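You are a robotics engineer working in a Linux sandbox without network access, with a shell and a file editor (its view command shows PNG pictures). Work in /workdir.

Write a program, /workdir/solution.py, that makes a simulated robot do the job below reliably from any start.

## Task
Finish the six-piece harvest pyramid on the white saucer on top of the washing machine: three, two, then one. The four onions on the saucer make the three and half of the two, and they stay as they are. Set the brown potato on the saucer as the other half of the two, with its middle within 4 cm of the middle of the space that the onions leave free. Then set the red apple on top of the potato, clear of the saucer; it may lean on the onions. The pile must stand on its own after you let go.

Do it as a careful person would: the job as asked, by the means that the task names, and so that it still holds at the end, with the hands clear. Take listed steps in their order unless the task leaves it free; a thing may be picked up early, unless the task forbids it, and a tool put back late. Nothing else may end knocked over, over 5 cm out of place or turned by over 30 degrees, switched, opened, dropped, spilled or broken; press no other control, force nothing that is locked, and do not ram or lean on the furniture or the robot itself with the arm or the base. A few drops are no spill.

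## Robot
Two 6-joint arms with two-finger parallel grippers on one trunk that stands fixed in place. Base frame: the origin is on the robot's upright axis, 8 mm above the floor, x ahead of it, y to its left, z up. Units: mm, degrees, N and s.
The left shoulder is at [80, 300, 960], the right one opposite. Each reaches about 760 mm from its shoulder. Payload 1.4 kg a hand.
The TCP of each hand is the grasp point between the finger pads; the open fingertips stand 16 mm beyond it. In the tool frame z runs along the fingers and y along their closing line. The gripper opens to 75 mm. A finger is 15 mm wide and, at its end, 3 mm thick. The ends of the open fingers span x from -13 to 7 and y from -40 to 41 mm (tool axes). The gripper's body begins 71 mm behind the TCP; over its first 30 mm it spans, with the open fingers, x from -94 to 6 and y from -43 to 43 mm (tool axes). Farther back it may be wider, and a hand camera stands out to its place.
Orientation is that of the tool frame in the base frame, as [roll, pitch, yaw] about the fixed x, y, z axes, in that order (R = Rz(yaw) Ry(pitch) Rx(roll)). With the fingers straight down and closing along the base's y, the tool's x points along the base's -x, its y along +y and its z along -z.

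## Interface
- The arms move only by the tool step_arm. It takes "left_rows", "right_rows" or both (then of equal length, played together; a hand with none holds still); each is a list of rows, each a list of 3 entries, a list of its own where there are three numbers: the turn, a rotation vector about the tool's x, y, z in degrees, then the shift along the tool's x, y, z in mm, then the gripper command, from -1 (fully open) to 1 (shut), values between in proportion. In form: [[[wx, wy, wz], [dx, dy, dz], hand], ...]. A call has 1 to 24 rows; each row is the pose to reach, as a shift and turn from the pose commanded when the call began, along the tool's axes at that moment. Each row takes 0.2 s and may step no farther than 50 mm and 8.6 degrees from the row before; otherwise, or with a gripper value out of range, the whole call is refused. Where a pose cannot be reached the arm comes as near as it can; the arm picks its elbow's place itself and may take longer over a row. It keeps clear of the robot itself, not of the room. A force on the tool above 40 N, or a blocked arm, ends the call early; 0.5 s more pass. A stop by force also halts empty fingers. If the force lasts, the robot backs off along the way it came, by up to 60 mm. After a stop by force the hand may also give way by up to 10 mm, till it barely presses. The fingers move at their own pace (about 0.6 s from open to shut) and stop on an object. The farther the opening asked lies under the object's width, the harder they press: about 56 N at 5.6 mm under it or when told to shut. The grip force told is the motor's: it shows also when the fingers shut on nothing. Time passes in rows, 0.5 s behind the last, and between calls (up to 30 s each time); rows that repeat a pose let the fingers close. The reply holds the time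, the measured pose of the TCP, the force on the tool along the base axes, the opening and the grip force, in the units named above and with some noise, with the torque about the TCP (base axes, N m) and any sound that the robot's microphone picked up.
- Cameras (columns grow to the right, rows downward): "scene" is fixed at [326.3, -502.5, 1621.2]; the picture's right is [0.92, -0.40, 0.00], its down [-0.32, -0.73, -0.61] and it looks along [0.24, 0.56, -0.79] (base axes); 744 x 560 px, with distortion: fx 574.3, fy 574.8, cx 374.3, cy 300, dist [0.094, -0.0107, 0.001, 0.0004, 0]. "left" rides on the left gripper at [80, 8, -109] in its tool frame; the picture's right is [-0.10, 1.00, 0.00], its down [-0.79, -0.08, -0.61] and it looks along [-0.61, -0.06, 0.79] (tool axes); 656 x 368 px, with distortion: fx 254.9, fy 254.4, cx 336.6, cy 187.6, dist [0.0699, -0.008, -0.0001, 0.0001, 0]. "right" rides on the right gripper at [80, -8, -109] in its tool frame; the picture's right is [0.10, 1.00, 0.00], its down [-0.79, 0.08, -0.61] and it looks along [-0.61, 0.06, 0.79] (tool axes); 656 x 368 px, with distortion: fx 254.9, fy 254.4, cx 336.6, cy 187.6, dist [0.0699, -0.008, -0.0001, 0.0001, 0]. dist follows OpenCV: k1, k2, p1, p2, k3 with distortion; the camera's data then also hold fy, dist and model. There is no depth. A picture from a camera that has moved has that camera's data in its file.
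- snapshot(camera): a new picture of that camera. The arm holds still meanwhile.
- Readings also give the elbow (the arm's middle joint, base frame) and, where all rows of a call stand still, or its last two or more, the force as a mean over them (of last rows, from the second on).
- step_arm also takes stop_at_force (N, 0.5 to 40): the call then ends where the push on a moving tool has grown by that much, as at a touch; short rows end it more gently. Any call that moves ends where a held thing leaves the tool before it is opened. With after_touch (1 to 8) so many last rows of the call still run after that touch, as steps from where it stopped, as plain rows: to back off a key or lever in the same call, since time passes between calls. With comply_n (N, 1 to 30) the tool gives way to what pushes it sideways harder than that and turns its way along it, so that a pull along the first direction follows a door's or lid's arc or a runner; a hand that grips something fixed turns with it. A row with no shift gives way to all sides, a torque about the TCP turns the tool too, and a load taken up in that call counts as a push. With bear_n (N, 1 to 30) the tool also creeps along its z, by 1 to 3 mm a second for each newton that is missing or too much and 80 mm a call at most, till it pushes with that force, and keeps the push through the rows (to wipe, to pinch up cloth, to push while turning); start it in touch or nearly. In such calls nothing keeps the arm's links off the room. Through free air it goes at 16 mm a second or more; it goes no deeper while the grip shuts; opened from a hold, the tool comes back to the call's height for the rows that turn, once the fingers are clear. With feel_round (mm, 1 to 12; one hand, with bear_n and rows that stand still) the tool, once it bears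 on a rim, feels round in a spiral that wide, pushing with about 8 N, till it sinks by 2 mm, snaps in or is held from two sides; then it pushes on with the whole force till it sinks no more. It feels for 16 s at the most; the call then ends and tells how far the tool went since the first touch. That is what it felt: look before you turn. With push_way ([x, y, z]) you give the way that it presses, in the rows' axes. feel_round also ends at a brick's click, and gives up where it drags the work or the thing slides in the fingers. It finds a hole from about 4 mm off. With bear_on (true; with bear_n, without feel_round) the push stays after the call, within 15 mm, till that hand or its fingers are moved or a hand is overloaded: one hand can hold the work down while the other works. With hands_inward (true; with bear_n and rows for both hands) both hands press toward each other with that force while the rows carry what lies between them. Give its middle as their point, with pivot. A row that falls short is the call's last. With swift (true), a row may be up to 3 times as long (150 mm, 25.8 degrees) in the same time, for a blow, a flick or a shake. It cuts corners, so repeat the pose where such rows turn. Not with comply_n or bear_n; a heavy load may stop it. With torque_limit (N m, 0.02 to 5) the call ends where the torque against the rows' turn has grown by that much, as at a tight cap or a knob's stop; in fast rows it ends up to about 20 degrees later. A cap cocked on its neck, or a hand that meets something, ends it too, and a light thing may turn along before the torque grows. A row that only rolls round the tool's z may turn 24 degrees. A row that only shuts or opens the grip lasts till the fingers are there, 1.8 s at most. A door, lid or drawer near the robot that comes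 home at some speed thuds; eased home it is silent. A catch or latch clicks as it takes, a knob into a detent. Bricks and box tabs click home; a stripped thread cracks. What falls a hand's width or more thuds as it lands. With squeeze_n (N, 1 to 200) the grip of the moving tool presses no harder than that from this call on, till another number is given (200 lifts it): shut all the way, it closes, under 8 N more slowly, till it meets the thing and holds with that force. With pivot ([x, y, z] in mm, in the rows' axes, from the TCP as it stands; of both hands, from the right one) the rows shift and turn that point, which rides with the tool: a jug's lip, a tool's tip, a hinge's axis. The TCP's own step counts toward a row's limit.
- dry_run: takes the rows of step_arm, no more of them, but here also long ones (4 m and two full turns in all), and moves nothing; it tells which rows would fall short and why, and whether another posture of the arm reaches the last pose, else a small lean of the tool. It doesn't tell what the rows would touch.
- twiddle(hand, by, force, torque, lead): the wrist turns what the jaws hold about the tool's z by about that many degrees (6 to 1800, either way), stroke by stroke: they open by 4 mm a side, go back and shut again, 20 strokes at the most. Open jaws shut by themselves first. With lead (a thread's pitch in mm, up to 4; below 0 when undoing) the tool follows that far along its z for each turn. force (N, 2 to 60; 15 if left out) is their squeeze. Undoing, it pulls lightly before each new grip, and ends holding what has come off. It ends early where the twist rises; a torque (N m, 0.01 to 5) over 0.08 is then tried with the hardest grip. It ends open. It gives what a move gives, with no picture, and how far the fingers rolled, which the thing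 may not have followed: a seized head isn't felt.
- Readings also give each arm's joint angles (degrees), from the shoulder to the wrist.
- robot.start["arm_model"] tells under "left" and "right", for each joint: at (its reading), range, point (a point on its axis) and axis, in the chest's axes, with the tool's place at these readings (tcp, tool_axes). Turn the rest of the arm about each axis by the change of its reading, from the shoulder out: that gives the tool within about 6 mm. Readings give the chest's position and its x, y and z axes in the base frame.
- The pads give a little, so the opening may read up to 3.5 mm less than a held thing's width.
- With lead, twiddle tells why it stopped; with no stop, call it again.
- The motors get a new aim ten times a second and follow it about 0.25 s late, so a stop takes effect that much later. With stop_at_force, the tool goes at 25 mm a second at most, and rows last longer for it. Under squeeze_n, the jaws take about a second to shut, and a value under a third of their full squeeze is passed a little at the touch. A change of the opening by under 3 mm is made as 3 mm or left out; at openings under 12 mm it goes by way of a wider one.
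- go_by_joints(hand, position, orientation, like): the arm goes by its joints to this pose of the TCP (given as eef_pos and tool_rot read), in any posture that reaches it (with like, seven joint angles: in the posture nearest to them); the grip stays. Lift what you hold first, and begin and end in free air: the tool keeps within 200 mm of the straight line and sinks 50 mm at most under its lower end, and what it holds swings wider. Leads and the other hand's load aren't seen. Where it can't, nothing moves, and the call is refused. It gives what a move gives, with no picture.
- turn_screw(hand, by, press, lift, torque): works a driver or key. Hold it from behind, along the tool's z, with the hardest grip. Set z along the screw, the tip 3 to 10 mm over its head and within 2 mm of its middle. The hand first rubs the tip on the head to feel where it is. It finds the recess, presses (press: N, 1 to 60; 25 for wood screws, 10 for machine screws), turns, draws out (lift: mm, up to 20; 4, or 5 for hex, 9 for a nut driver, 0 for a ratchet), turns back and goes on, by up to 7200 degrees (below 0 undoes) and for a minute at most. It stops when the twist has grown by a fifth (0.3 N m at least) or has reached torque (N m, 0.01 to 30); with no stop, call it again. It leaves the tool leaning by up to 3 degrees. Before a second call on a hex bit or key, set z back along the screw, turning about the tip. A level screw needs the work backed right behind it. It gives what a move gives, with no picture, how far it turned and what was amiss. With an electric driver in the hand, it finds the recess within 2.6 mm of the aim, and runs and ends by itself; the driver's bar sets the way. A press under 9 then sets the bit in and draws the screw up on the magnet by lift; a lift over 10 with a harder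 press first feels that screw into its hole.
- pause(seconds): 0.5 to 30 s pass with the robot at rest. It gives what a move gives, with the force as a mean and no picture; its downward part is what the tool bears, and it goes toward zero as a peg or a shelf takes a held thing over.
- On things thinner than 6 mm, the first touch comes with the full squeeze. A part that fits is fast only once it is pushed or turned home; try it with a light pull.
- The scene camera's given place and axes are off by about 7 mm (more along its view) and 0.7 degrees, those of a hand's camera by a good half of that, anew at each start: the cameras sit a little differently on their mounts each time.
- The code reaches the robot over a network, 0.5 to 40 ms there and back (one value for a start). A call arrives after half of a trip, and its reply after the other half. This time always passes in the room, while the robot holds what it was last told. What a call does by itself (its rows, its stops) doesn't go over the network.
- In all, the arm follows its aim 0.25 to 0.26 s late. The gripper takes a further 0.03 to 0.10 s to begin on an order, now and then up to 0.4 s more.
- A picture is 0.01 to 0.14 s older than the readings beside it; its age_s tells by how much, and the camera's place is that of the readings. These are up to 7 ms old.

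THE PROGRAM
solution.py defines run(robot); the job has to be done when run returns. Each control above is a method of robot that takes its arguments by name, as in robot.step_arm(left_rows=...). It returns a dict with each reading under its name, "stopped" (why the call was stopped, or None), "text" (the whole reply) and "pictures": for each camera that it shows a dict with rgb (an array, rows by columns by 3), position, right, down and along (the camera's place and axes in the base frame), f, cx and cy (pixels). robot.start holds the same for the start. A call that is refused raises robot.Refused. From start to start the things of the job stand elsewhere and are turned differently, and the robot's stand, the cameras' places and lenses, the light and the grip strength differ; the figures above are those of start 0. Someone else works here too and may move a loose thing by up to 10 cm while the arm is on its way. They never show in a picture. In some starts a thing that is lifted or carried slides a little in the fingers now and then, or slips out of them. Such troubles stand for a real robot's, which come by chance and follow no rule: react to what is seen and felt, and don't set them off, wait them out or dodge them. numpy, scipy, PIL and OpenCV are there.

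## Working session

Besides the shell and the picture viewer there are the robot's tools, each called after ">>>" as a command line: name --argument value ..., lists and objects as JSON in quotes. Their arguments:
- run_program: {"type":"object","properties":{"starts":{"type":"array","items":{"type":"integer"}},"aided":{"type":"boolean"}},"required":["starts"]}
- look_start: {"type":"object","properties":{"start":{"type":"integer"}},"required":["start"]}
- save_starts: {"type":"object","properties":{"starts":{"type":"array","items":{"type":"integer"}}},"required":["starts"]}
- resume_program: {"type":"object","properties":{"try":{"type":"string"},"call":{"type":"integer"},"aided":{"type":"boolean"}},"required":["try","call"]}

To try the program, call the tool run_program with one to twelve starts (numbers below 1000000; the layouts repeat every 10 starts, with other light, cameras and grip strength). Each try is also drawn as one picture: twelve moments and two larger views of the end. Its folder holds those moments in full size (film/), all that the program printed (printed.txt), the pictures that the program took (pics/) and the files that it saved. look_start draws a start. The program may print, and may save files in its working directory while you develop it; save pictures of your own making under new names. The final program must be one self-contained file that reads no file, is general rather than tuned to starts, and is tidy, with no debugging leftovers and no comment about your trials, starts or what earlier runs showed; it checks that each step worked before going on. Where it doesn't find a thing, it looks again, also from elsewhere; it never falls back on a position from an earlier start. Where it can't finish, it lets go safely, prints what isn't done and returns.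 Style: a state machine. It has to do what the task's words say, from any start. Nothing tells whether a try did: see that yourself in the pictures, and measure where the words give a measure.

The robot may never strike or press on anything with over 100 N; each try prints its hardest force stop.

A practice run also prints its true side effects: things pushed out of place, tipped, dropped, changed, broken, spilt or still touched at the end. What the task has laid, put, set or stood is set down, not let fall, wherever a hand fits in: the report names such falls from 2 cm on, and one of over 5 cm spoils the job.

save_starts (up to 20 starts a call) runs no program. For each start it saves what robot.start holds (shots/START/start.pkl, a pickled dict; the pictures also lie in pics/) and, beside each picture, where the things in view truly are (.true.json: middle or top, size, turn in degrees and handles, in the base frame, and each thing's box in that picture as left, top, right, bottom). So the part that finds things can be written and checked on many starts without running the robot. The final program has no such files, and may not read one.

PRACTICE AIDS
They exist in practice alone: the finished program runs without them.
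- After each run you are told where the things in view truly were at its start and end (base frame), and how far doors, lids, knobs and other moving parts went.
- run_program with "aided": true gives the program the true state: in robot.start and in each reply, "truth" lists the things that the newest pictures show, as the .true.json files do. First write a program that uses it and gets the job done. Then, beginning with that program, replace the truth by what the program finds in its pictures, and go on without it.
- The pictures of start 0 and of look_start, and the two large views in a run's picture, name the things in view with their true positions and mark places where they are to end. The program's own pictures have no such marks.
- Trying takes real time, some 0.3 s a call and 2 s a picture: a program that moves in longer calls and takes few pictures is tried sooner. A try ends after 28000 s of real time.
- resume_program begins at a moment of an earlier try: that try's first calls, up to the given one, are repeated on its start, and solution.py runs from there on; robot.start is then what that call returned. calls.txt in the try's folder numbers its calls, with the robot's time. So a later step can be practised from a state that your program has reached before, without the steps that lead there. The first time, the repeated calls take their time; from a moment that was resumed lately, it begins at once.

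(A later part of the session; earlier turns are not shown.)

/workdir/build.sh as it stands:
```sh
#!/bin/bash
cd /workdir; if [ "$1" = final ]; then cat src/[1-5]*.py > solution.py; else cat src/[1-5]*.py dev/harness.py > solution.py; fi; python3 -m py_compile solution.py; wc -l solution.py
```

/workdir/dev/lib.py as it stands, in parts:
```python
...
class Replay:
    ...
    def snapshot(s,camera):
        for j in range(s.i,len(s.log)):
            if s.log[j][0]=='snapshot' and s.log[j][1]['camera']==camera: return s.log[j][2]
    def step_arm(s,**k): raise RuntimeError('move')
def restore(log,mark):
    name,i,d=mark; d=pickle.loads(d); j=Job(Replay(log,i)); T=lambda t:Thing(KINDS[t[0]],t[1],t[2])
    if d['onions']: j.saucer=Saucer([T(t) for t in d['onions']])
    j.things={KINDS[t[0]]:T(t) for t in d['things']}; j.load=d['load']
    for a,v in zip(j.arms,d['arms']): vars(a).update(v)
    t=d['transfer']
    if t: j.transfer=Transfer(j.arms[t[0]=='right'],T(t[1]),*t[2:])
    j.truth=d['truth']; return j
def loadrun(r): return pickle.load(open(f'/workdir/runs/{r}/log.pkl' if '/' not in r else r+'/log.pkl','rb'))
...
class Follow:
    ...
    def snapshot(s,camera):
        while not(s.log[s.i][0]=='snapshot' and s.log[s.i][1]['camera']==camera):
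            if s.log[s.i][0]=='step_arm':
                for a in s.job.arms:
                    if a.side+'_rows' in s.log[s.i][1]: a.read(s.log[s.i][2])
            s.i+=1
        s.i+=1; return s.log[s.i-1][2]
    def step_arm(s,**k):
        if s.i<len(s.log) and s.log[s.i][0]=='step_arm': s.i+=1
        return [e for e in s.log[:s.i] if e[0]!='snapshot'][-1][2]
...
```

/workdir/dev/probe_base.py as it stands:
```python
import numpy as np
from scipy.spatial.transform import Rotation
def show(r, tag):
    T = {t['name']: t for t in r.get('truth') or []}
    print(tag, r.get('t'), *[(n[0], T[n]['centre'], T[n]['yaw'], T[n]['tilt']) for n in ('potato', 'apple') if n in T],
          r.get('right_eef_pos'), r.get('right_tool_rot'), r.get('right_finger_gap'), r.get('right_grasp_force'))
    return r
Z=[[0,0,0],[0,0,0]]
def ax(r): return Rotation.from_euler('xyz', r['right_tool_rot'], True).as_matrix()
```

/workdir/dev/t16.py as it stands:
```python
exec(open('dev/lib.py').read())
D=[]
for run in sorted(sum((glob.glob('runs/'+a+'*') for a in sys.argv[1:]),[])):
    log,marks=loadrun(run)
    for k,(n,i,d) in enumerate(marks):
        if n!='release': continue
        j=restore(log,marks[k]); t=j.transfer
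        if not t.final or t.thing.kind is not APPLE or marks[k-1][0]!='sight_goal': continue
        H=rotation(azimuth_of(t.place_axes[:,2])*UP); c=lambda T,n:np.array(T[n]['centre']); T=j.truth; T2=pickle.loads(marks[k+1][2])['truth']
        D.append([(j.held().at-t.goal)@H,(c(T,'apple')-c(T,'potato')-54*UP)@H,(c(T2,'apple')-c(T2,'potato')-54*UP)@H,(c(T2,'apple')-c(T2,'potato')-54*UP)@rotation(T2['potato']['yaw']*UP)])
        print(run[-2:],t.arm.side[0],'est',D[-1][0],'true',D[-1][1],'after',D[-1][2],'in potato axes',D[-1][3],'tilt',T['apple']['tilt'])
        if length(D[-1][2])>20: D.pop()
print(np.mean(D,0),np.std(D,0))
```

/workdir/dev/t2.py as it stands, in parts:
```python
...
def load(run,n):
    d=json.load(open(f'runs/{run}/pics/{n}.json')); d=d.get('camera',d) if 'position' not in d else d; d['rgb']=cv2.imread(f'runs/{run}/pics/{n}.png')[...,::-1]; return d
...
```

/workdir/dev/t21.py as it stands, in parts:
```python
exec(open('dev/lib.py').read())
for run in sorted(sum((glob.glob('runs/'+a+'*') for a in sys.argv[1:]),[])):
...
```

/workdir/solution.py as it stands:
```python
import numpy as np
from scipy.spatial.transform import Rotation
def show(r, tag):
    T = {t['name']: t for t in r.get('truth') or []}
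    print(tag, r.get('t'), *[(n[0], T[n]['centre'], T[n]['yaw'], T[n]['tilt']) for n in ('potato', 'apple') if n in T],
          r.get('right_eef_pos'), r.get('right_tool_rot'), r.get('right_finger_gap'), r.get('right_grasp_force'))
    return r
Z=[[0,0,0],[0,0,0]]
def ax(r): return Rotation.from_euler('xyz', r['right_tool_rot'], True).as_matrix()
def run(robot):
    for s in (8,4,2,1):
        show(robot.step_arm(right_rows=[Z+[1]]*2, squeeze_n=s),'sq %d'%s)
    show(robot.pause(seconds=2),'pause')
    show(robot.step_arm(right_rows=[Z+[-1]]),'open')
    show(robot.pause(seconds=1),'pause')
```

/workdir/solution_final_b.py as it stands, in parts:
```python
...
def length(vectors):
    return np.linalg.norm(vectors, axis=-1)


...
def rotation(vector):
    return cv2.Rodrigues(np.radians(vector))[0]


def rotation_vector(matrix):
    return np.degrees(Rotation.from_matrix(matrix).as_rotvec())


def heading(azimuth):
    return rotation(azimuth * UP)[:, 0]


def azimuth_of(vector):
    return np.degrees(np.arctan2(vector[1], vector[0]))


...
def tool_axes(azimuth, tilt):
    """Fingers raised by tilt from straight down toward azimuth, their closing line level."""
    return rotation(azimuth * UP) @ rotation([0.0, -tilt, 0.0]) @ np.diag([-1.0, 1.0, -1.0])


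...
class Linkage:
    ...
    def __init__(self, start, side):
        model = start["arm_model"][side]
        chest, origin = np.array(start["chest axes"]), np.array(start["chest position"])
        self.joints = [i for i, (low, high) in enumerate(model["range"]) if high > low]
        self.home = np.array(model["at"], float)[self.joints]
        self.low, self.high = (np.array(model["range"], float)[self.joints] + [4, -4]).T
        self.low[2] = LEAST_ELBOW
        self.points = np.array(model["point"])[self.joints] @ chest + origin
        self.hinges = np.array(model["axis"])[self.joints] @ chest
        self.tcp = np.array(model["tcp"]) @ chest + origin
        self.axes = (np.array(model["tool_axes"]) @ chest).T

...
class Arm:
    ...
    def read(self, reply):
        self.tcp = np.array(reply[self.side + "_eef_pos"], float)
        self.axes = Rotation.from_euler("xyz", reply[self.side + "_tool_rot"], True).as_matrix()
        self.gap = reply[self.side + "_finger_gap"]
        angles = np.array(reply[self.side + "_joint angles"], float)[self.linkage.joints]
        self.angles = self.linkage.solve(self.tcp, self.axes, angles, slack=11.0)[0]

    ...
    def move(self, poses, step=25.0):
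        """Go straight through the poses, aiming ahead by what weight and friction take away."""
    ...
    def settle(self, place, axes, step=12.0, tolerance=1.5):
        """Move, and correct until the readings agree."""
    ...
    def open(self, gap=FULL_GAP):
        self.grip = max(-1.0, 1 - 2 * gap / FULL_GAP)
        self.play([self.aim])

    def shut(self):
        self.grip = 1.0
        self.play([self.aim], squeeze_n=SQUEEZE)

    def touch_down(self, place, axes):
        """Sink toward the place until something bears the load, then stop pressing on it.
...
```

```bash
cd /workdir && cat dev/probe_base.py - > solution.py <<'E'
def run(robot):
    r=show(robot.pause(seconds=0.5),'p'); A=ax(r)
    for k in range(3):
        show(robot.step_arm(right_rows=[[[0,0,0],(np.array([0,0,-2.5])@A).tolist(),1]]),'down')
    show(robot.step_arm(right_rows=[Z+[-1]]),'open')
    show(robot.pause(seconds=1),'pause')
E
```

```text
(no output)
```

>>> resume_program --try "030_start908275" --call 75 --aided true

```text
start 908275: the program ran to its end; ended at 89 s after 6 calls; force stops 0; side effects: none; picture: runs/036_start908275/film.png
truly, at the start (base frame, mm): potato middle [651.0, 202.0, 880.0], turned 179.0 degrees; pot saucer middle [655.0, -25.0, 871.0], turned 2.0 degrees; apple middle [631.0, -276.0, 888.0], turned 29.0 degrees; washing machine power button middle [421.0, -291.0, 810.0], slid to -0.0 (shut 0.0, open 3.0); washing machine start button middle [421.0, -291.0, 764.0], slid to -0.0 (shut 0.0, open 3.0); detergent drawer middle [471.0, 155.0, 775.0], slid to 0.0 (shut 0.0, open 140.0); washing machine programme dial middle [402.0, -37.0, 785.0], turned to -0.0 degrees (shut 0.0, open 240.0); onion middle [622.0, -60.0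, 912.0], turned 2.0 degrees; onion middle [674.0, -85.0, 912.0], turned 2.0 degrees; onion middle [671.0, 36.0, 912.0], turned 2.0 degrees; onion middle [677.0, -24.0, 912.0], turned 2.0 degrees; walnut middle [780.0, 143.0, 873.0], turned 2.0 degrees
truly, at the end (base frame, mm): potato middle [602.0, 13.0, 908.0], turned 153.0 degrees; pot saucer middle [655.0, -25.0, 871.0], turned 1.0 degrees; apple middle [605.0, 17.0, 962.0], turned 56.0 degrees; onion middle [671.0, 36.0, 912.0], turned 1.0 degrees; onion middle [622.0, -60.0, 912.0], turned 1.0 degrees; onion middle [677.0, -24.0, 912.0], turned 1.0 degrees; onion middle [674.0, -85.0, 912.0], turned 1.0 degrees; walnut middle [780.0, 143.0, 873.0], turned 2.0 degrees; detergent drawer middle [471.0, 155.0, 775.0], slid to 0.0 (shut 0.0, open 140.0)
truly, parts that move: washing machine power button slides from 0 (shut) to 3 (open) mm: -0 at the start, -0 to -0 on the way, -0 at the end; washing machine start button slides from 0 (shut) to 3 (open) mm: -0 at the start, -0 to -0 on the way, -0 at the end; detergent drawer slides from 0 (shut) to 140 (open) mm: 0 at the start, 0 to 0 on the way, 0 at the end; washing machine programme dial turns from 0 (shut) to 240 (open) degrees: -0 at the start, -0 to -0 on the way, -0 at the end
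p 84.9 ('p', [601.0, 12.0, 908.0], 153.0, 0) ('a', [603.0, 15.0, 963.0], 56.0, 1) [593.0, 20.0, 979.7] [179.4, 56.2, -151.0] 62.8 17.9
down 85.7 ('p', [601.0, 12.0, 908.0], 153.0, 0) ('a', [603.0, 15.0, 963.0], 56.0, 1) [593.1, 20.1, 979.7] [179.4, 56.2, -151.0] 62.8 17.0
down 86.4 ('p', [601.0, 12.0, 908.0], 153.0, 0) ('a', [603.0, 16.0, 963.0], 56.0, 1) [593.5, 20.2, 979.6] [179.4, 56.3, -151.0] 62.8 17.8
down 87.2 ('p', [602.0, 12.0, 908.0], 153.0, 0) ('a', [604.0, 16.0, 963.0], 56.0, 2) [594.8, 20.3, 980.0] [179.4, 56.8, -151.1] 62.8 17.5
open 87.9 ('p', [602.0, 13.0, 908.0], 153.0, 1) ('a', [605.0, 18.0, 962.0], 56.0, 1) [594.0, 20.0, 976.4] [179.3, 56.5, -151.2] 74.8 0.0
pause 89.4 ('p', [602.0, 13.0, 908.0], 153.0, 0) ('a', [605.0, 17.0, 962.0], 56.0, 0) [594.0, 20.0, 976.4] [179.3, 56.5, -151.2] 74.8 0.1
```

```bash
cd /workdir && for r in 034 035 036; do ls runs/${r}_start908275/pics | grep -v json | tr '\n' ' '; ls runs/${r}_start908275/film | tr '\n' ' '; echo; done
```

```text
089_left.png 090_left.png 00_84s.png 01_84s.png 02_90s.png 03_90s.png 04_90s.png 05_90s.png 06_95s.png 07_95s.png 08_95s.png 09_95s.png 10_95s.png 11_95s.png 
089_left.png 00_84s.png 01_84s.png 02_84s.png 03_90s.png 04_90s.png 05_90s.png 06_90s.png 07_90s.png 08_90s.png 09_93s.png 10_93s.png 11_93s.png 
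089_left.png 00_84s.png 01_84s.png 02_84s.png 03_89s.png 04_89s.png 05_89s.png 06_89s.png 07_89s.png 08_89s.png 09_89s.png 10_89s.png 11_89s.png 
```

```bash
cd /workdir && cat dev/probe_base.py - > solution.py <<'E'
import pickle
def run(robot):
    P=[]
    def shot():
        P.append([robot.snapshot(camera=c)['pictures'][c] for c in ('right',)])
    shot()
    r=robot.step_arm(right_rows=[[[0,0,0],[0,0,0.05],1-2*65.9/75]], left_rows=[[[0,0,0],[0,0,-1.5],-1]]); show(r,'open'); print(r['text'][:900], list(r['pictures']))
    shot()
    pickle.dump(P,open('P.pkl','wb'))
E
```

```text
(no output)
```

>>> resume_program --try "030_start908275" --call 75 --aided true

```text
start 908275: the program ran to its end; ended at 85 s after 3 calls; force stops 0; side effects: none; picture: runs/037_start908275/film.png
truly, at the start (base frame, mm): potato middle [651.0, 202.0, 880.0], turned 179.0 degrees; pot saucer middle [655.0, -25.0, 871.0], turned 2.0 degrees; apple middle [631.0, -276.0, 888.0], turned 29.0 degrees; washing machine power button middle [421.0, -291.0, 810.0], slid to -0.0 (shut 0.0, open 3.0); washing machine start button middle [421.0, -291.0, 764.0], slid to -0.0 (shut 0.0, open 3.0); detergent drawer middle [471.0, 155.0, 775.0], slid to 0.0 (shut 0.0, open 140.0); washing machine programme dial middle [402.0, -37.0, 785.0], turned to -0.0 degrees (shut 0.0, open 240.0); onion middle [622.0, -60.0, 912.0], turned 2.0 degrees; onion middle [674.0, -85.0, 912.0], turned 2.0 degrees; onion middle [671.0, 36.0, 912.0], turned 2.0 degrees; onion middle [677.0, -24.0, 912.0], turned 2.0 degrees; walnut middle [780.0, 143.0, 873.0], turned 2.0 degrees
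truly, at the end (base frame, mm): potato middle [598.0, 8.0, 908.0], turned 157.0 degrees; pot saucer middle [655.0, -25.0, 871.0], turned 2.0 degrees; apple middle [627.0, 48.0, 941.0], turned 107.0 degrees; onion middle [622.0, -60.0, 913.0], turned 2.0 degrees; onion middle [678.0, 37.0, 912.0], turned 4.0 degrees; onion middle [677.0, -24.0, 913.0], turned 2.0 degrees; onion middle [674.0, -86.0, 914.0], turned 2.0 degrees; walnut middle [780.0, 143.0, 873.0], turned 2.0 degrees; detergent drawer middle [471.0, 155.0, 775.0], slid to 0.0 (shut 0.0, open 140.0)
truly, parts that move: washing machine power button slides from 0 (shut) to 3 (open) mm: -0 at the start, -0 to -0 on the way, -0 at the end; washing machine start button slides from 0 (shut) to 3 (open) mm: -0 at the start, -0 to -0 on the way, -0 at the end; detergent drawer slides from 0 (shut) to 140 (open) mm: 0 at the start, 0 to 0 on the way, 0 at the end; washing machine programme dial turns from 0 (shut) to 240 (open) degrees: -0 at the start, -0 to -0 on the way, -0 at the end
open 84.7 ('p', [599.0, 11.0, 908.0], 156.0, 0) ('a', [628.0, 42.0, 948.0], 101.0, 64) [592.8, 20.2, 979.7] [179.3, 56.1, -151.0] 65.8 0.0
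t: 84.7
left_eef_pos: [509.7, 175.6, 1066.1]
left_tool_rot: [-179.7, 46.5, 119.6]
left_contact_force: [-4.3, -0.2, -3.2]
left_wrist_torque: [0.02, -0.05, 0.08]
left_finger_gap: 74.8
left_grasp_force: 0.1
left_joint angles: [6.4, 24.4, 0.0, 62.0, 62.2, 53.8, -43.6]
left_elbow: [188.0, 286.0, 1199.9]
right_eef_pos: [592.8, 20.2, 979.7]
right_tool_rot: [179.3, 56.1, -151.0]
right_contact_force: [-2.7, -1.9, -1.4]
right_wrist_torque: [0.04, -0.08, -0.01]
right_finger_gap: 65.8
right_grasp_force: 0.0
right_joint angles: [31.2, 41.4, 0.0, 64.1, 18.3, 91.2, 1.2]
right_elbow: [225.9, -199.0, 1158.1]
left joints allow a turn about the tool's z of: [70.0, -170.0]
right joints allow a turn about the tool's z of: [110.0, -120.0]
chest position: [-0.1, -0.1, 960.1]
chest axes: [[1.0, 0.0, 0.0], [0.0, 1.0, 0.0], [0.0, 0.0, 1.0]] []
```

```bash
cd /workdir && python3 - <<'E'
import pickle,cv2,numpy as np
P=pickle.load(open('runs/037_start908275/P.pkl','rb'))
a,b=[np.asarray(p[0]['rgb'])[::-1,::-1,::-1].copy() for p in P]
print([p[0].get('age_s') for p in P])
g=lambda x:cv2.cvtColor(x,cv2.COLOR_BGR2GRAY)
for (x0,x1,y0,y1) in ((0,160,20,220),(480,650,80,240),(420,620,290,366)):
    print(cv2.phaseCorrelate(np.float32(g(a)[y0:y1,x0:x1]),np.float32(g(b)[y0:y1,x0:x1])))
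cv2.imwrite('pics/a.png',cv2.resize(np.hstack([a[:,150:500],b[:,150:500]]),None,fx=2,fy=2))
E
```

```text
[0.021, 0.037]
((0.7515913633243514, 0.3413140453019565), 1.0071795690059662)
((0.4975033908990838, -0.37494051669506234), 0.9015739855501387)
((1.0899437729031831, 0.1120955015563041), 0.7226336088180542)
```

View /workdir/pics/a.png

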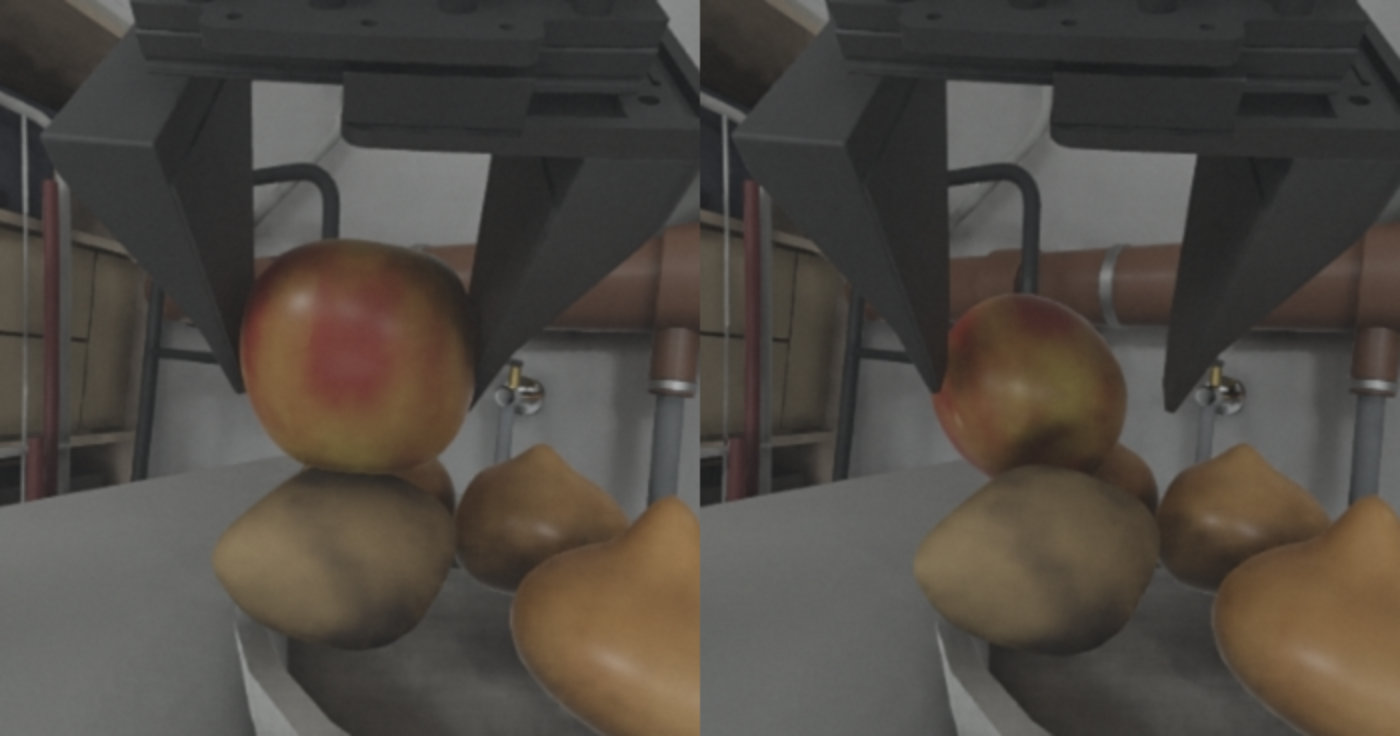

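```bash
cd /workdir && python3 - <<'E'
import pickle
s=pickle.load(open('shots/1005/start.pkl','rb'))
open('dev/model.py','w').write('MODEL = '+repr(s['arm_model'])+'\n')
E
cat > dev/walk.py <<'E'

np.set_printoptions(precision=1, suppress=True, linewidth=200)
class Wrap:
    def __init__(s, robot):
        s.robot=robot; s.Refused=robot.Refused; s.start=dict(robot.pause(seconds=0.5), arm_model=MODEL); s.last=s.start
    def __getattr__(s,n):
        def call(**k):
            s.last=getattr(s.robot,n)(**k); return s.last
        return call
    def T(s): return {t['name']:t for t in s.last['truth']}
    def off(s):
        T=s.T(); return np.array(T['apple']['centre'])-T['potato']['centre']
    def txt(s):
        T=s.T(); return f"{s.off()} tilts {T['potato']['tilt']},{T['apple']['tilt']}"
def run(robot):
    rb=Wrap(robot); arm=Arm(rb,SIDE); arm.grip=1.0
    axes=tool_axes(azimuth_of(arm.axes[:,2]),TILT)
    for want in WANTS:
        place=arm.at.copy()
        arm.move([(arm.at+14*UP,axes)],step=6.0)
        for _ in range(2):
            place[:2]=arm.at[:2]+np.array(want)-rb.off()[:2]
            arm.settle(place+12*UP,axes,step=6.0,tolerance=1.0)
        arm.touch_down(place,axes)
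        before=rb.txt(); at=arm.at; gap=arm.gap; rot=rotation_vector(axes.T@arm.axes)
        RELEASE(arm)
        mid=rb.txt(); rb.pause(seconds=1.0)
        print(want,'gap',gap,rot,before,'->',mid,'->',rb.txt(),'hand',arm.at-at)
        if rb.off()[2]<48: return
        arm.shut(); axes=arm.axes
E
cat src/[1-5]*.py dev/model.py dev/walk.py - > solution.py <<'E'
SIDE='right'; TILT=55
WANTS=[(2,3),(2,3),(2,3),(2,4),(3,4),(3,5),(3,6),(4,6),(4,7),(5,8),(5,9),(6,10)]
def RELEASE(arm): arm.open(arm.gap+13)
E
```

```text
(no output)
```

>>> resume_program --try "030_start908275" --call 75 --aided true

```text
start 908275: the program ran to its end; ended at 118 s after 40 calls; force stops 0; side effects: none; picture: runs/038_start908275/film.png
truly, at the start (base frame, mm): potato middle [651.0, 202.0, 880.0], turned 179.0 degrees; pot saucer middle [655.0, -25.0, 871.0], turned 2.0 degrees; apple middle [631.0, -276.0, 888.0], turned 29.0 degrees; washing machine power button middle [421.0, -291.0, 810.0], slid to -0.0 (shut 0.0, open 3.0); washing machine start button middle [421.0, -291.0, 764.0], slid to -0.0 (shut 0.0, open 3.0); detergent drawer middle [471.0, 155.0, 775.0], slid to 0.0 (shut 0.0, open 140.0); washing machine programme dial middle [402.0, -37.0, 785.0], turned to -0.0 degrees (shut 0.0, open 240.0); onion middle [622.0, -60.0, 912.0], turned 2.0 degrees; onion middle [674.0, -85.0, 912.0], turned 2.0 degrees; onion middle [671.0, 36.0, 912.0], turned 2.0 degrees; onion middle [677.0, -24.0, 912.0], turned 2.0 degrees; walnut middle [780.0, 143.0, 873.0], turned 2.0 degrees
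truly, at the end (base frame, mm): potato middle [595.0, 4.0, 908.0], turned 164.0 degrees; pot saucer middle [655.0, -25.0, 871.0], turned 1.0 degrees; apple middle [613.0, 234.0, 888.0], turned 77.0 degrees; onion middle [622.0, -60.0, 912.0], turned 1.0 degrees; onion middle [677.0, -24.0, 912.0], turned 1.0 degrees; onion middle [686.0, 38.0, 912.0], turned 2.0 degrees; onion middle [674.0, -85.0, 912.0], turned 1.0 degrees; walnut middle [780.0, 143.0, 873.0], turned 2.0 degrees; detergent drawer middle [471.0, 155.0, 775.0], slid to 0.0 (shut 0.0, open 140.0)
truly, parts that move: washing machine power button slides from 0 (shut) to 3 (open) mm: -0 at the start, -0 to -0 on the way, -0 at the end; washing machine start button slides from 0 (shut) to 3 (open) mm: -0 at the start, -0 to -0 on the way, -0 at the end; detergent drawer slides from 0 (shut) to 140 (open) mm: 0 at the start, 0 to 0 on the way, 0 at the end; washing machine programme dial turns from 0 (shut) to 240 (open) degrees: -0 at the start, -0 to -0 on the way, -0 at the end
(2, 3) gap 62.8 [ 0.1 -1.4 -0.1] [ 4.  3. 55.] tilts 0,2 -> [ 5.  3. 54.] tilts 0,0 -> [ 4.  3. 54.] tilts 0,0 hand [ 0.   0.1 -0.2]
(2, 3) gap 62.8 [ 0.1 -1.6  0.1] [ 4.  4. 54.] tilts 0,1 -> [ 21.  94. -14.] tilts 0,69 -> [ 18. 230. -20.] tilts 0,129 hand [-0.1  0.   0. ]
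```

```bash
cd /workdir && python3 dev/t16.py 018 020 021 022 025 027 029; cat src/[1-5]*.py dev/model.py dev/walk.py - > solution.py <<'E'
SIDE='right'; TILT=55
u,v=heading(153)[:2],heading(243)[:2]
WANTS=[(k*v).round() for k in (2,3,4,5,6,7,8,9,10,11,12,13)]
def RELEASE(arm): arm.open(arm.gap+13)
E
```

```text
52 r est [ 1.4  2.1 -2. ] true [-0.8  0.5  1. ] after [-0.3  1.4  0. ] in potato axes [-1.4  0.1  0. ] tilt 1
64 l est [ 2.2  1.5 -1.6] true [ 1.3 -0.5  1. ] after [ 1.3 -0.5  0. ] in potato axes [ 1.2 -0.8  0. ] tilt 2
70 r est [-0.5  0.2 -0.8] true [-5.3 -2.5  0. ] after [-4.7 -1.6  0. ] in potato axes [ 0.2 -5.   0. ] tilt 1
71 l est [ 2.7  0.5 -1.9] true [1.6 1.6 0. ] after [1.6 1.6 0. ] in potato axes [0.8 2.1 0. ] tilt 0
72 r est [ 0.2 -0.6 -2.9] true [-2.8 -0.5  0. ] after [-0.8  0.6  0. ] in potato axes [-0.8 -0.6  0. ] tilt 2
73 r est [ 0.8 -1.3 -1.7] true [-2.8 -0.2  0. ] after [ 0.9 -2.1  0. ] in potato axes [2.2 0.2 0. ] tilt 1
75 r est [ 0.6  1.5 -2.5] true [0.2 2.2 0. ] after [1.9 1.2 0. ] in potato axes [-0.3 -2.2  0. ] tilt 1
76 r est [ 4.2 -1.  -1.4] true [-1.4 -0.2  1. ] after [-0.6 -0.8  0. ] in potato axes [ 0.6 -0.8  0. ] tilt 1
77 r est [ 0.5  0.9 -0.3] true [-0.9  0.4  0. ] after [-0.9  0.4  0. ] in potato axes [-0.1 -1.   0. ] tilt 0
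78 l est [ 3.2  1.7 -2. ] true [0. 0. 0.] after [0. 0. 0.] in potato axes [0. 0. 0.] tilt 0
79 r est [-0.4  1.1 -1.6] true [0. 0. 1.] after [0. 0. 0.] in potato axes [0. 0. 0.] tilt 1
80 l est [1.7 0.5 0.8] true [ 0.3 -0.9  0. ] after [ 0.3 -0.9  0. ] in potato axes [ 0.6 -0.8  0. ] tilt 1
82 r est [ 2.7 -0.1 -3.4] true [ 0.8 -0.6  0. ] after [ 0.8 -0.6  0. ] in potato axes [0.8 0.7 0. ] tilt 1
83 r est [ 4.6 -0.4 -2.3] true [ 0.8 -0.7  0. ] after [ 0.8 -0.7  0. ] in potato axes [0.9 0.4 0. ] tilt 0
87 r est [ 3.3  1.5 -2.6] true [ 3.2 -0.2  0. ] after [ 3.2 -0.2  0. ] in potato axes [-2.6 -1.7  0. ] tilt 0
81 l est [ 4.  -1.2 -1.2] true [-0.6 -1.3  1. ] after [-0.6 -1.3  0. ] in potato axes [-0.4 -1.4  0. ] tilt 53
85 r est [ 0.8  0.8 -3. ] true [-0.9  0.5  0. ] after [0. 0. 0.] in potato axes [0. 0. 0.] tilt 130
86 r est [-0.   1.1 -1.6] true [-4.4  0.9  0. ] after [-4.4  0.9  0. ] in potato axes [-3.1 -3.2  0. ] tilt 1
89 r est [-0.1 -1.4 -2.1] true [ 1.7 -2.6  1. ] after [ 2.5 -3.3  0. ] in potato axes [-4.1  0.7  0. ] tilt 1
92 r est [ 3.4  0.3 -2.7] true [ 0.8 -0.6  0. ] after [ 1.6 -1.1  0. ] in potato axes [1.5 1.3 0. ] tilt 1
94 l est [ 0.6  0.6 -0.5] true [-2.  -6.1  1. ] after [-1.  -5.7  1. ] in potato axes [-2.9 -5.1  1. ] tilt 2
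97 r est [-2.2 -2.7 -2.8] true [-1. -6.  1.] after [-1. -6.  1.] in potato axes [-3.5  5.   1. ] tilt 51
89 r est [-1.6 -1.3 -2.7] true [ 0.7 -7.   1. ] after [ 0.7 -7.   0. ] in potato axes [-5.8  4.1  0. ] tilt 1
92 r est [-0.6 -1.4 -4. ] true [-2.8 -4.1  1. ] after [-1.4 -3.9  0. ] in potato axes [ 3.1 -2.8  0. ] tilt 1
93 r est [ 1.6 -1.  -4.1] true [-2.1 -0.9 -1. ] after [-2.1 -0.9 -1. ] in potato axes [-0.1 -2.2 -1. ] tilt 129
37 r est [ 1.9 -0.1 -4.9] true [-2.8  1.2  1. ] after [-2.2 -0.1  1. ] in potato axes [1. 2. 1.] tilt 1
47 r est [ 1.7  0.1 -2.1] true [ 1.9 -0.8  0. ] after [ 1.5 -1.7  0. ] in potato axes [-2.2 -0.3  0. ] tilt 1
87 r est [ 2.9  1.8 -2.4] true [4.5 0.3 0. ] after [4.5 0.3 0. ] in potato axes [-3.2 -3.1  0. ] tilt 0
77 r est [ 2.3  2.9 -2.3] true [3.9 1.6 0. ] after [3.9 1.6 0. ] in potato axes [-1.5 -4.   0. ] tilt 0
76 r est [ 1.  -1.1 -2.5] true [-5.3 -2.4  0. ] after [-3.9 -2.2  0. ] in potato axes [ 0.7 -4.4  0. ] tilt 1
98 l est [ 5.5 -0.3 -3. ] true [ 0.8 -2.9  0. ] after [ 0.8 -2.9  0. ] in potato axes [ 1.8 -2.4  0. ] tilt 0
98 l est [ 2.8  1.1 -4. ] true [ 1.5 -1.7  0. ] after [ 0.5 -1.9  0. ] in potato axes [ 1.2 -1.6  0. ] tilt 0
54 l est [ 0.1  1.7 -1.5] true [-3.5  0.9  0. ] after [-0.3  0.9  0. ] in potato axes [-0.2  1.   0. ] tilt 2
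[[ 1.6  0.2 -2.2]
 [-0.5 -1.   0.3]
 [ 0.1 -1.1  0.1]
 [-0.5 -0.8  0.1]] [[1.8 1.3 1.1]
 [2.4 2.2 0.5]
 [2.1 2.1 0.3]
 [2.  2.3 0.3]]
```

>>> resume_program --try "030_start908275" --call 75 --aided true

```text
start 908275: the program crashed; ended at 297 s after 214 calls; force stops 0; side effects: saucer is still touched; potato is still touched; picture: runs/039_start908275/film.png
truly, at the start (base frame, mm): potato middle [651.0, 202.0, 880.0], turned 179.0 degrees; pot saucer middle [655.0, -25.0, 871.0], turned 2.0 degrees; apple middle [631.0, -276.0, 888.0], turned 29.0 degrees; washing machine power button middle [421.0, -291.0, 810.0], slid to -0.0 (shut 0.0, open 3.0); washing machine start button middle [421.0, -291.0, 764.0], slid to -0.0 (shut 0.0, open 3.0); detergent drawer middle [471.0, 155.0, 775.0], slid to 0.0 (shut 0.0, open 140.0); washing machine programme dial middle [402.0, -37.0, 785.0], turned to -0.0 degrees (shut 0.0, open 240.0); onion middle [622.0, -60.0, 912.0], turned 2.0 degrees; onion middle [674.0, -85.0, 912.0], turned 2.0 degrees; onion middle [671.0, 36.0, 912.0], turned 2.0 degrees; onion middle [677.0, -24.0, 912.0], turned 2.0 degrees; walnut middle [780.0, 143.0, 873.0], turned 2.0 degrees
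truly, at the end (base frame, mm): potato middle [657.0, 8.0, 909.0], turned 124.0 degrees; pot saucer middle [658.0, -24.0, 871.0], turned -2.0 degrees; apple middle [480.0, -88.0, 888.0], turned 127.0 degrees; onion middle [693.0, 47.0, 912.0], turned 23.0 degrees; onion middle [703.0, -33.0, 912.0], turned -9.0 degrees; walnut middle [780.0, 143.0, 873.0], turned 2.0 degrees; onion middle [623.0, -57.0, 912.0], turned -2.0 degrees; detergent drawer middle [471.0, 155.0, 775.0], slid to 0.0 (shut 0.0, open 140.0); washer water tap middle [1126.0, 108.0, 974.0], turned to 90.0 degrees (shut 0.0, open 90.0)
truly, parts that move: washing machine power button slides from 0 (shut) to 3 (open) mm: -0 at the start, -0 to -0 on the way, -0 at the end; washing machine start button slides from 0 (shut) to 3 (open) mm: -0 at the start, -0 to -0 on the way, -0 at the end; detergent drawer slides from 0 (shut) to 140 (open) mm: 0 at the start, 0 to 0 on the way, 0 at the end; washing machine programme dial turns from 0 (shut) to 240 (open) degrees: -0 at the start, -0 to -0 on the way, -0 at the end; washer water tap turns from 0 (shut) to 90 (open) degrees: 90 at the start, 90 to 90 on the way, 90 at the end
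[-1. -2.] gap 62.8 [-0.1 -1.  -0. ] [ 0. -2. 54.] tilts 0,1 -> [ 1. -1. 54.] tilts 0,0 -> [ 1. -1. 54.] tilts 0,0 hand [0.6 0.  0.8]
[-1. -3.] gap 62.8 [-0.  -1.6  0. ] [ 0. -3. 54.] tilts 0,2 -> [ 2. -4. 54.] tilts 0,0 -> [ 2. -4. 54.] tilts 0,0 hand [ 0.  -1.5 -0.3]
[-2. -4.] gap 62.8 [-0.2 -1.3 -0.1] [ 1. -1. 55.] tilts 0,2 -> [ 2.  0. 54.] tilts 0,0 -> [ 2.  0. 54.] tilts 0,0 hand [ 0.2 -0.1  0. ]
[-2. -4.] gap 62.8 [-0.  -1.4  0. ] [ 1. -2. 54.] tilts 0,1 -> [ 3. -2. 54.] tilts 0,0 -> [ 3. -2. 54.] tilts 0,0 hand [ 0.   0.2 -0.4]
[-3. -5.] gap 62.5 [ 0.1 -1.9  0.2] [ 1. -4. 54.] tilts 0,2 -> [ 4. -3. 54.] tilts 0,0 -> [ 4. -3. 54.] tilts 0,0 hand [ 0.1 -0.3  0. ]
[-3. -6.] gap 62.2 [-0.  -1.8  0. ] [ 1. -4. 55.] tilts 0,2 -> [ 3. -4. 54.] tilts 0,0 -> [ 3. -4. 54.] tilts 0,0 hand [-0.1  0.2 -0.1]
[-4. -7.] gap 61.9 [ 0.1 -2.3 -0. ] [ 0. -6. 55.] tilts 0,2 -> [ 2. -6. 54.] tilts 0,0 -> [ 2. -6. 54.] tilts 0,0 hand [ 0.2 -0.4  0. ]
[-4. -8.] gap 61.9 [ 0.3 -1.8  0.2] [-1. -6. 54.] tilts 0,2 -> [ 0. -6. 54.] tilts 0,0 -> [ 0. -6. 54.] tilts 0,0 hand [ 0.  -0.4  0. ]
[-5. -9.] gap 61.6 [-0.2 -1.6  0.1] [-3. -7. 54.] tilts 0,2 -> [-3. -7. 54.] tilts 0,0 -> [-3. -7. 54.] tilts 0,0 hand [-0.5 -0.2 -0.7]
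[ -5. -10.] gap 61.6 [-0.1 -1.3  0.1] [-3. -8. 54.] tilts 0,1 -> [-3. -8. 54.] tilts 0,0 -> [-3. -8. 54.] tilts 0,0 hand [0.1 0.  0. ]
[ -5. -11.] gap 61.6 [ 0.1 -1.3  0.1] [ -4. -12.  54.] tilts 0,1 -> [ -5. -18.  53.] tilts 0,14 -> [ -6. -18.  53.] tilts 0,14 hand [-0.2  1.7  1.3]
Traceback (most recent call last):
  File "solution.py", line 1062, in run
    arm.settle(place+12*UP,axes,step=6.0,tolerance=1.0)
    ~~~~~~~~~~^^^^^^^^^^^^^^^^^^^^^^^^^^^^^^^^^^^^^^^^^
  File "solution.py", line 509, in settle
    raise Halted("the hand does not get to its place")
<run_path>.Halted: the hand does not get to its place
```

```bash
cd /workdir && ./build.sh final && cat > dev/t22.py <<'E'
exec(open('dev/lib.py').read())
D=[]
R=lambda r,s:Rotation.from_euler('xyz',r[s+'_tool_rot'],True).as_matrix()
for run in sorted(sum((glob.glob('runs/'+a+'*') for a in sys.argv[1:]),[])):
    try: log,marks=loadrun(run)
    except Exception: continue
    for k,(n,i,d) in enumerate(marks):
        if n!='release' or k+1>=len(marks): continue
        j=restore(log,marks[k]); t=j.transfer; T=j.truth
        if not t.final or t.thing.kind is not APPLE or 'apple' not in T or T['apple']['tilt']>20: continue
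        s=t.arm.side
        ish=max(m for m in range(i) if 'squeeze_n' in log[m][1])
        A0=R(log[ish][2],s); Ab=R(log[ish-1][2],s); A1=t.arm.axes
        H=rotation(azimuth_of(A1[:,2])*UP)
        lean=np.degrees((A1@A0.T@UP)@H)[:2]; leanb=np.degrees((A1@Ab.T@UP)@H)[:2]
        c=lambda T,n:np.array(T[n]['centre']); T2=pickle.loads(marks[k+1][2])['truth']
        tl=lambda m:next((x['tilt'] for x in log[m][2].get('truth',[]) if x['name']=='apple'),'-')
        print(run[5:].replace('_start',' '),s[0],'pickdev',rotation_vector(t.pick_axes.T@A0)[1].round(1),'lean',lean,'tilt',T['apple']['tilt'],'shut',tl(ish),'move',((c(T2,'apple')-c(T,'apple'))@H)[:2],'trace',''.join(str(min(9,tl(m))) if tl(m)!='-' else '-' for m in range(ish,i) if log[m][0]=='step_arm'))
        D.append([*lean,T['apple']['tilt']])
print(T['apple'])
D=np.array(D); print(D.mean(0),D.std(0))
r=least_squares(lambda x:length(D[:,:2]*x[2]+x[:2])-D[:,2],[0.1,0.1,1],loss='soft_l1',f_scale=.5); print(r.x,np.std(r.fun))
E
python3 dev/t22.py 013 015 018 020 021 022 025 027 029
```

```text
1038 solution.py
013 50 l pickdev -0.4 lean [-1.  -0.1] tilt 1 shut 0 move [-369.7 -704.5] trace 031101111111111
013 51 l pickdev -0.1 lean [-1.5  0.1] tilt 1 shut 0 move [3.2 0. ] trace 031110010000011
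013 52 r pickdev 0.5 lean [-2.2 -0.2] tilt 2 shut 0 move [-206.6  103.8] trace 030000110000011112
013 52 l pickdev -0.4 lean [-1.9  0.2] tilt 2 shut 0 move [-1258.3  -285.2] trace 021110001012
013 53 r pickdev 0.1 lean [-1.8 -0.3] tilt 0 shut 0 move [0. 0.] trace 02001111110010
013 54 l pickdev -0.2 lean [-1.3 -0.1] tilt 0 shut 0 move [0. 0.] trace 0311100101100000
013 55 r pickdev -0.4 lean [-1.   0.2] tilt 1 shut 0 move [0. 0.] trace 03111011111001
013 56 r pickdev -0.4 lean [-1.2 -0.2] tilt 1 shut 0 move [1.4 0.2] trace 011110111111001
013 57 r pickdev -0.2 lean [-1.1 -0.1] tilt 2 shut 0 move [ 0.6 -1.3] trace 022222222222222
013 58 l pickdev -0.1 lean [-1.7  0.2] tilt 1 shut 0 move [ 2.2 -0.5] trace 0311100000001000111
013 59 r pickdev -0.0 lean [-2.1  0.3] tilt 2 shut 0 move [ 0.8 -0.6] trace 02111111111112
015 50 l pickdev -0.1 lean [-1.9 -0.1] tilt 2 shut 0 move [ 1.3 -0.6] trace 031101101100122
015 52 r pickdev 0.0 lean [-2.9 -0.3] tilt 2 shut 0 move [-11.9 -32.8] trace 0311100110100000122
015 55 r pickdev -0.5 lean [-1.1  0.2] tilt 1 shut 0 move [0. 0.] trace 031111011101111
015 60 l pickdev -0.1 lean [-1.4 -0.3] tilt 2 shut 0 move [ 4.  -1.3] trace 03111122221122
015 61 l pickdev -0.0 lean [-1.5 -0.1] tilt 1 shut 0 move [1.  0.3] trace 03000000100011
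015 62 r pickdev 0.3 lean [-2.1 -0. ] tilt 1 shut 0 move [ 1.7 -1.1] trace 03111111111111111
015 68 r pickdev -0.1 lean [-1.  -0.1] tilt 1 shut 0 move [0. 0.] trace 03111111111111
018 52 r pickdev 0.1 lean [-1.3  0. ] tilt 1 shut 0 move [0. 0.] trace 031110111111110011
018 64 l pickdev -0.2 lean [-2.1 -0.1] tilt 2 shut 0 move [0. 0.] trace 030001100110122
018 70 r pickdev -0.1 lean [-1.2 -0. ] tilt 1 shut 0 move [0.6 0.8] trace 040001101011121
018 71 l pickdev 0.1 lean [-1.7 -0.2] tilt 0 shut 0 move [0. 0.] trace 03110000100010
018 72 r pickdev 0.4 lean [-1.8  0.1] tilt 2 shut 0 move [2.5 1.9] trace 0311111111111111122
018 73 r pickdev 0.4 lean [-1.8 -0. ] tilt 1 shut 0 move [ 3.1 -2.6] trace 02111111110111111
018 75 r pickdev -0.2 lean [-1.3 -0. ] tilt 1 shut 0 move [ 3.1 -0.7] trace 0300112100111011111
018 76 r pickdev -0.2 lean [-1.2 -0.4] tilt 1 shut 0 move [ 0.8 -0.6] trace 01110110111000011
018 77 r pickdev -0.0 lean [-1.6  0. ] tilt 0 shut 0 move [0. 0.] trace 0200111111111100
018 78 l pickdev -0.2 lean [-1.2 -0.1] tilt 0 shut 0 move [0. 0.] trace 03000001000101000000
018 79 r pickdev -0.0 lean [-1.3 -0.3] tilt 1 shut 0 move [0. 0.] trace 0211101011011
020 80 l pickdev -0.1 lean [-1.1 -0.1] tilt 1 shut 0 move [0. 0.] trace 0200010010000011
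020 82 r pickdev -0.1 lean [-1.5  0.1] tilt 1 shut 0 move [0. 0.] trace 031101102010111
020 83 r pickdev 0.1 lean [-2.2 -0. ] tilt 0 shut 0 move [0. 0.] trace 021111111211100
020 87 r pickdev -0.1 lean [-1.3  0. ] tilt 0 shut 0 move [0. 0.] trace 0211010111100000
021 86 r pickdev -0.3 lean [-1.3  0.1] tilt 1 shut 0 move [0. 0.] trace 02111010110000011
021 89 r pickdev 0.3 lean [-1.8  0.2] tilt 1 shut 0 move [ 0.8 -0.6] trace 021110111110111
021 92 r pickdev -0.3 lean [-1.8 -0.5] tilt 1 shut 0 move [ 2.2 -0.3] trace 031111011100111
021 94 l pickdev 0.2 lean [-2.   0.1] tilt 2 shut 0 move [0.9 0.3] trace 021111111111122
022 89 r pickdev -0.1 lean [-1.8  0.1] tilt 1 shut 0 move [ 0.8 -0.6] trace 02111111111111
022 92 r pickdev 0.0 lean [-1.4 -0.1] tilt 1 shut 0 move [1.4 0.3] trace 0300101111111011
025 33137 r pickdev -0.3 lean [-1.2 -0.3] tilt 1 shut 0 move [ 0.5 -1.3] trace 020000110000011111
025 444147 r pickdev -0.2 lean [-1.2  0.1] tilt 1 shut 0 move [-0.4 -0.9] trace 021111111111111
025 652987 r pickdev -0.4 lean [-1.4  0. ] tilt 0 shut 0 move [0. 0.] trace 02001111110000000
025 77 r pickdev -0.6 lean [-1.3  0.1] tilt 0 shut 0 move [0. 0.] trace 021111111111111010
027 501976 r pickdev -0.3 lean [-1.7 -0.1] tilt 1 shut 0 move [1.4 0.3] trace 011111110110000000011
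027 89598 l pickdev 0.5 lean [-2.4 -0.3] tilt 0 shut 0 move [0. 0.] trace 03110000011111100
029 89598 l pickdev 0.0 lean [-1.6  0.2] tilt 0 shut 0 move [-1.  -0.3] trace 0311100000000100
029 983354 l pickdev 0.8 lean [-2.2 -0.3] tilt 2 shut 0 move [4.1 0.3] trace 0211111111011122
{'name': 'apple', 'centre': [603.0, 108.0, 955.0], 'size': [68.0, 68.0, 62.0], 'yaw': 118.0, 'tilt': 2, 'foot_top_z': [923.0, 988.0]}
[-1.6 -0.   1. ] [0.4 0.2 0.7]
[-0.2  0.   0.5] 0.6565044108715211
```

```bash
cd /workdir && sed -i 's/arm.shut(); axes=arm.axes/arm.shut(); axes=arm.axes@rotation([0.,LEAN,0.])/; s/axes=tool_axes(azimuth_of(arm.axes\[:,2\]),TILT)/axes=tool_axes(azimuth_of(arm.axes[:,2]),TILT)@rotation([0.,LEAN,0.])/; s/if rb.off()\[2\]<48: return/if rb.T()["apple"]["tilt"]>5: return/' dev/walk.py && cat src/[1-5]*.py dev/model.py dev/walk.py - > solution.py <<'E'
SIDE='right'; TILT=55; LEAN=1.3
u,v=heading(153)[:2],heading(243)[:2]
WANTS=[(-k*v).round() for k in (2,3,4,5,6,7,8,9,10,11,12,13)]
def RELEASE(arm): arm.open(arm.gap+13)
E
```

```text
(no output)
```

>>> resume_program --try "030_start908275" --call 75 --aided true

```text
start 908275: the program ran to its end; ended at 235 s after 168 calls; force stops 0; side effects: apple on the floor; picture: runs/040_start908275/film.png
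truly, at the start (base frame, mm): potato middle [651.0, 202.0, 880.0], turned 179.0 degrees; pot saucer middle [655.0, -25.0, 871.0], turned 2.0 degrees; apple middle [631.0, -276.0, 888.0], turned 29.0 degrees; washing machine power button middle [421.0, -291.0, 810.0], slid to -0.0 (shut 0.0, open 3.0); washing machine start button middle [421.0, -291.0, 764.0], slid to -0.0 (shut 0.0, open 3.0); detergent drawer middle [471.0, 155.0, 775.0], slid to 0.0 (shut 0.0, open 140.0); washing machine programme dial middle [402.0, -37.0, 785.0], turned to -0.0 degrees (shut 0.0, open 240.0); onion middle [622.0, -60.0, 912.0], turned 2.0 degrees; onion middle [674.0, -85.0, 912.0], turned 2.0 degrees; onion middle [671.0, 36.0, 912.0], turned 2.0 degrees; onion middle [677.0, -24.0, 912.0], turned 2.0 degrees; walnut middle [780.0, 143.0, 873.0], turned 2.0 degrees
truly, at the end (base frame, mm): potato middle [610.0, 30.0, 911.0], turned 159.0 degrees; pot saucer middle [655.0, -25.0, 871.0], turned 1.0 degrees; apple middle [629.0, 493.0, 42.0], turned 124.0 degrees; onion middle [689.0, 37.0, 912.0], turned -4.0 degrees; onion middle [677.0, -24.0, 912.0], turned 1.0 degrees; onion middle [622.0, -60.0, 912.0], turned 1.0 degrees; onion middle [674.0, -85.0, 912.0], turned 1.0 degrees; walnut middle [780.0, 143.0, 873.0], turned 2.0 degrees; detergent drawer middle [471.0, 155.0, 775.0], slid to 0.0 (shut 0.0, open 140.0)
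truly, parts that move: washing machine power button slides from 0 (shut) to 3 (open) mm: -0 at the start, -0 to -0 on the way, -0 at the end; washing machine start button slides from 0 (shut) to 3 (open) mm: -0 at the start, -0 to -0 on the way, -0 at the end; detergent drawer slides from 0 (shut) to 140 (open) mm: 0 at the start, 0 to 0 on the way, 0 at the end; washing machine programme dial turns from 0 (shut) to 240 (open) degrees: -0 at the start, -0 to -0 on the way, -0 at the end
[1. 2.] gap 62.8 [ 0.  -1.2  0. ] [ 2.  3. 54.] tilts 0,0 -> [ 2.  2. 54.] tilts 0,0 -> [ 2.  2. 54.] tilts 0,0 hand [0.  0.  0.4]
[1. 3.] gap 62.8 [-0.  -1.2  0.1] [ 1.  4. 54.] tilts 0,0 -> [ 1.  4. 54.] tilts 0,0 -> [ 1.  4. 54.] tilts 0,0 hand [-0.2  0.3  0. ]
[2. 4.] gap 62.8 [-0.  -1.2  0.1] [ 2.  3. 54.] tilts 0,0 -> [ 2.  3. 54.] tilts 0,0 -> [ 2.  3. 54.] tilts 0,0 hand [0.8 0.1 0.9]
[2. 4.] gap 62.7 [-0.  -1.3 -0.2] [ 3.  5. 54.] tilts 0,0 -> [ 3.  5. 54.] tilts 0,0 -> [ 3.  5. 54.] tilts 0,0 hand [-0.7 -0.2  0.4]
[3. 5.] gap 62.7 [ 0.2 -1.7  0.1] [ 6.  7. 54.] tilts 0,0 -> [ 6.  7. 54.] tilts 0,0 -> [ 6.  7. 54.] tilts 0,0 hand [-0.7 -0.9  0.4]
[3. 6.] gap 62.7 [ 0.  -1.4  0.2] [ 4.  7. 54.] tilts 0,0 -> [ 4.  7. 54.] tilts 0,0 -> [ 4.  7. 54.] tilts 0,0 hand [-0.6 -0.8  0.4]
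[4. 7.] gap 62.8 [ 0.1 -1.3  0.1] [ 5.  7. 54.] tilts 0,0 -> [ 5.  8. 54.] tilts 0,0 -> [ 5.  8. 54.] tilts 0,0 hand [-0.1  1.4  0.3]
[4. 8.] gap 62.7 [-0.1 -0.9 -0.1] [ 6.  9. 54.] tilts 0,1 -> [ 6.  9. 54.] tilts 0,0 -> [ 6.  9. 54.] tilts 0,0 hand [0.1 0.  0.1]
[5. 9.] gap 62.5 [ 0.1 -0.8  0.2] [ 6. 10. 54.] tilts 0,1 -> [26. 68.  4.] tilts 2,92 -> [  18.  473. -869.] tilts 43,91 hand [ 1.8  1.6 -0.3]
```

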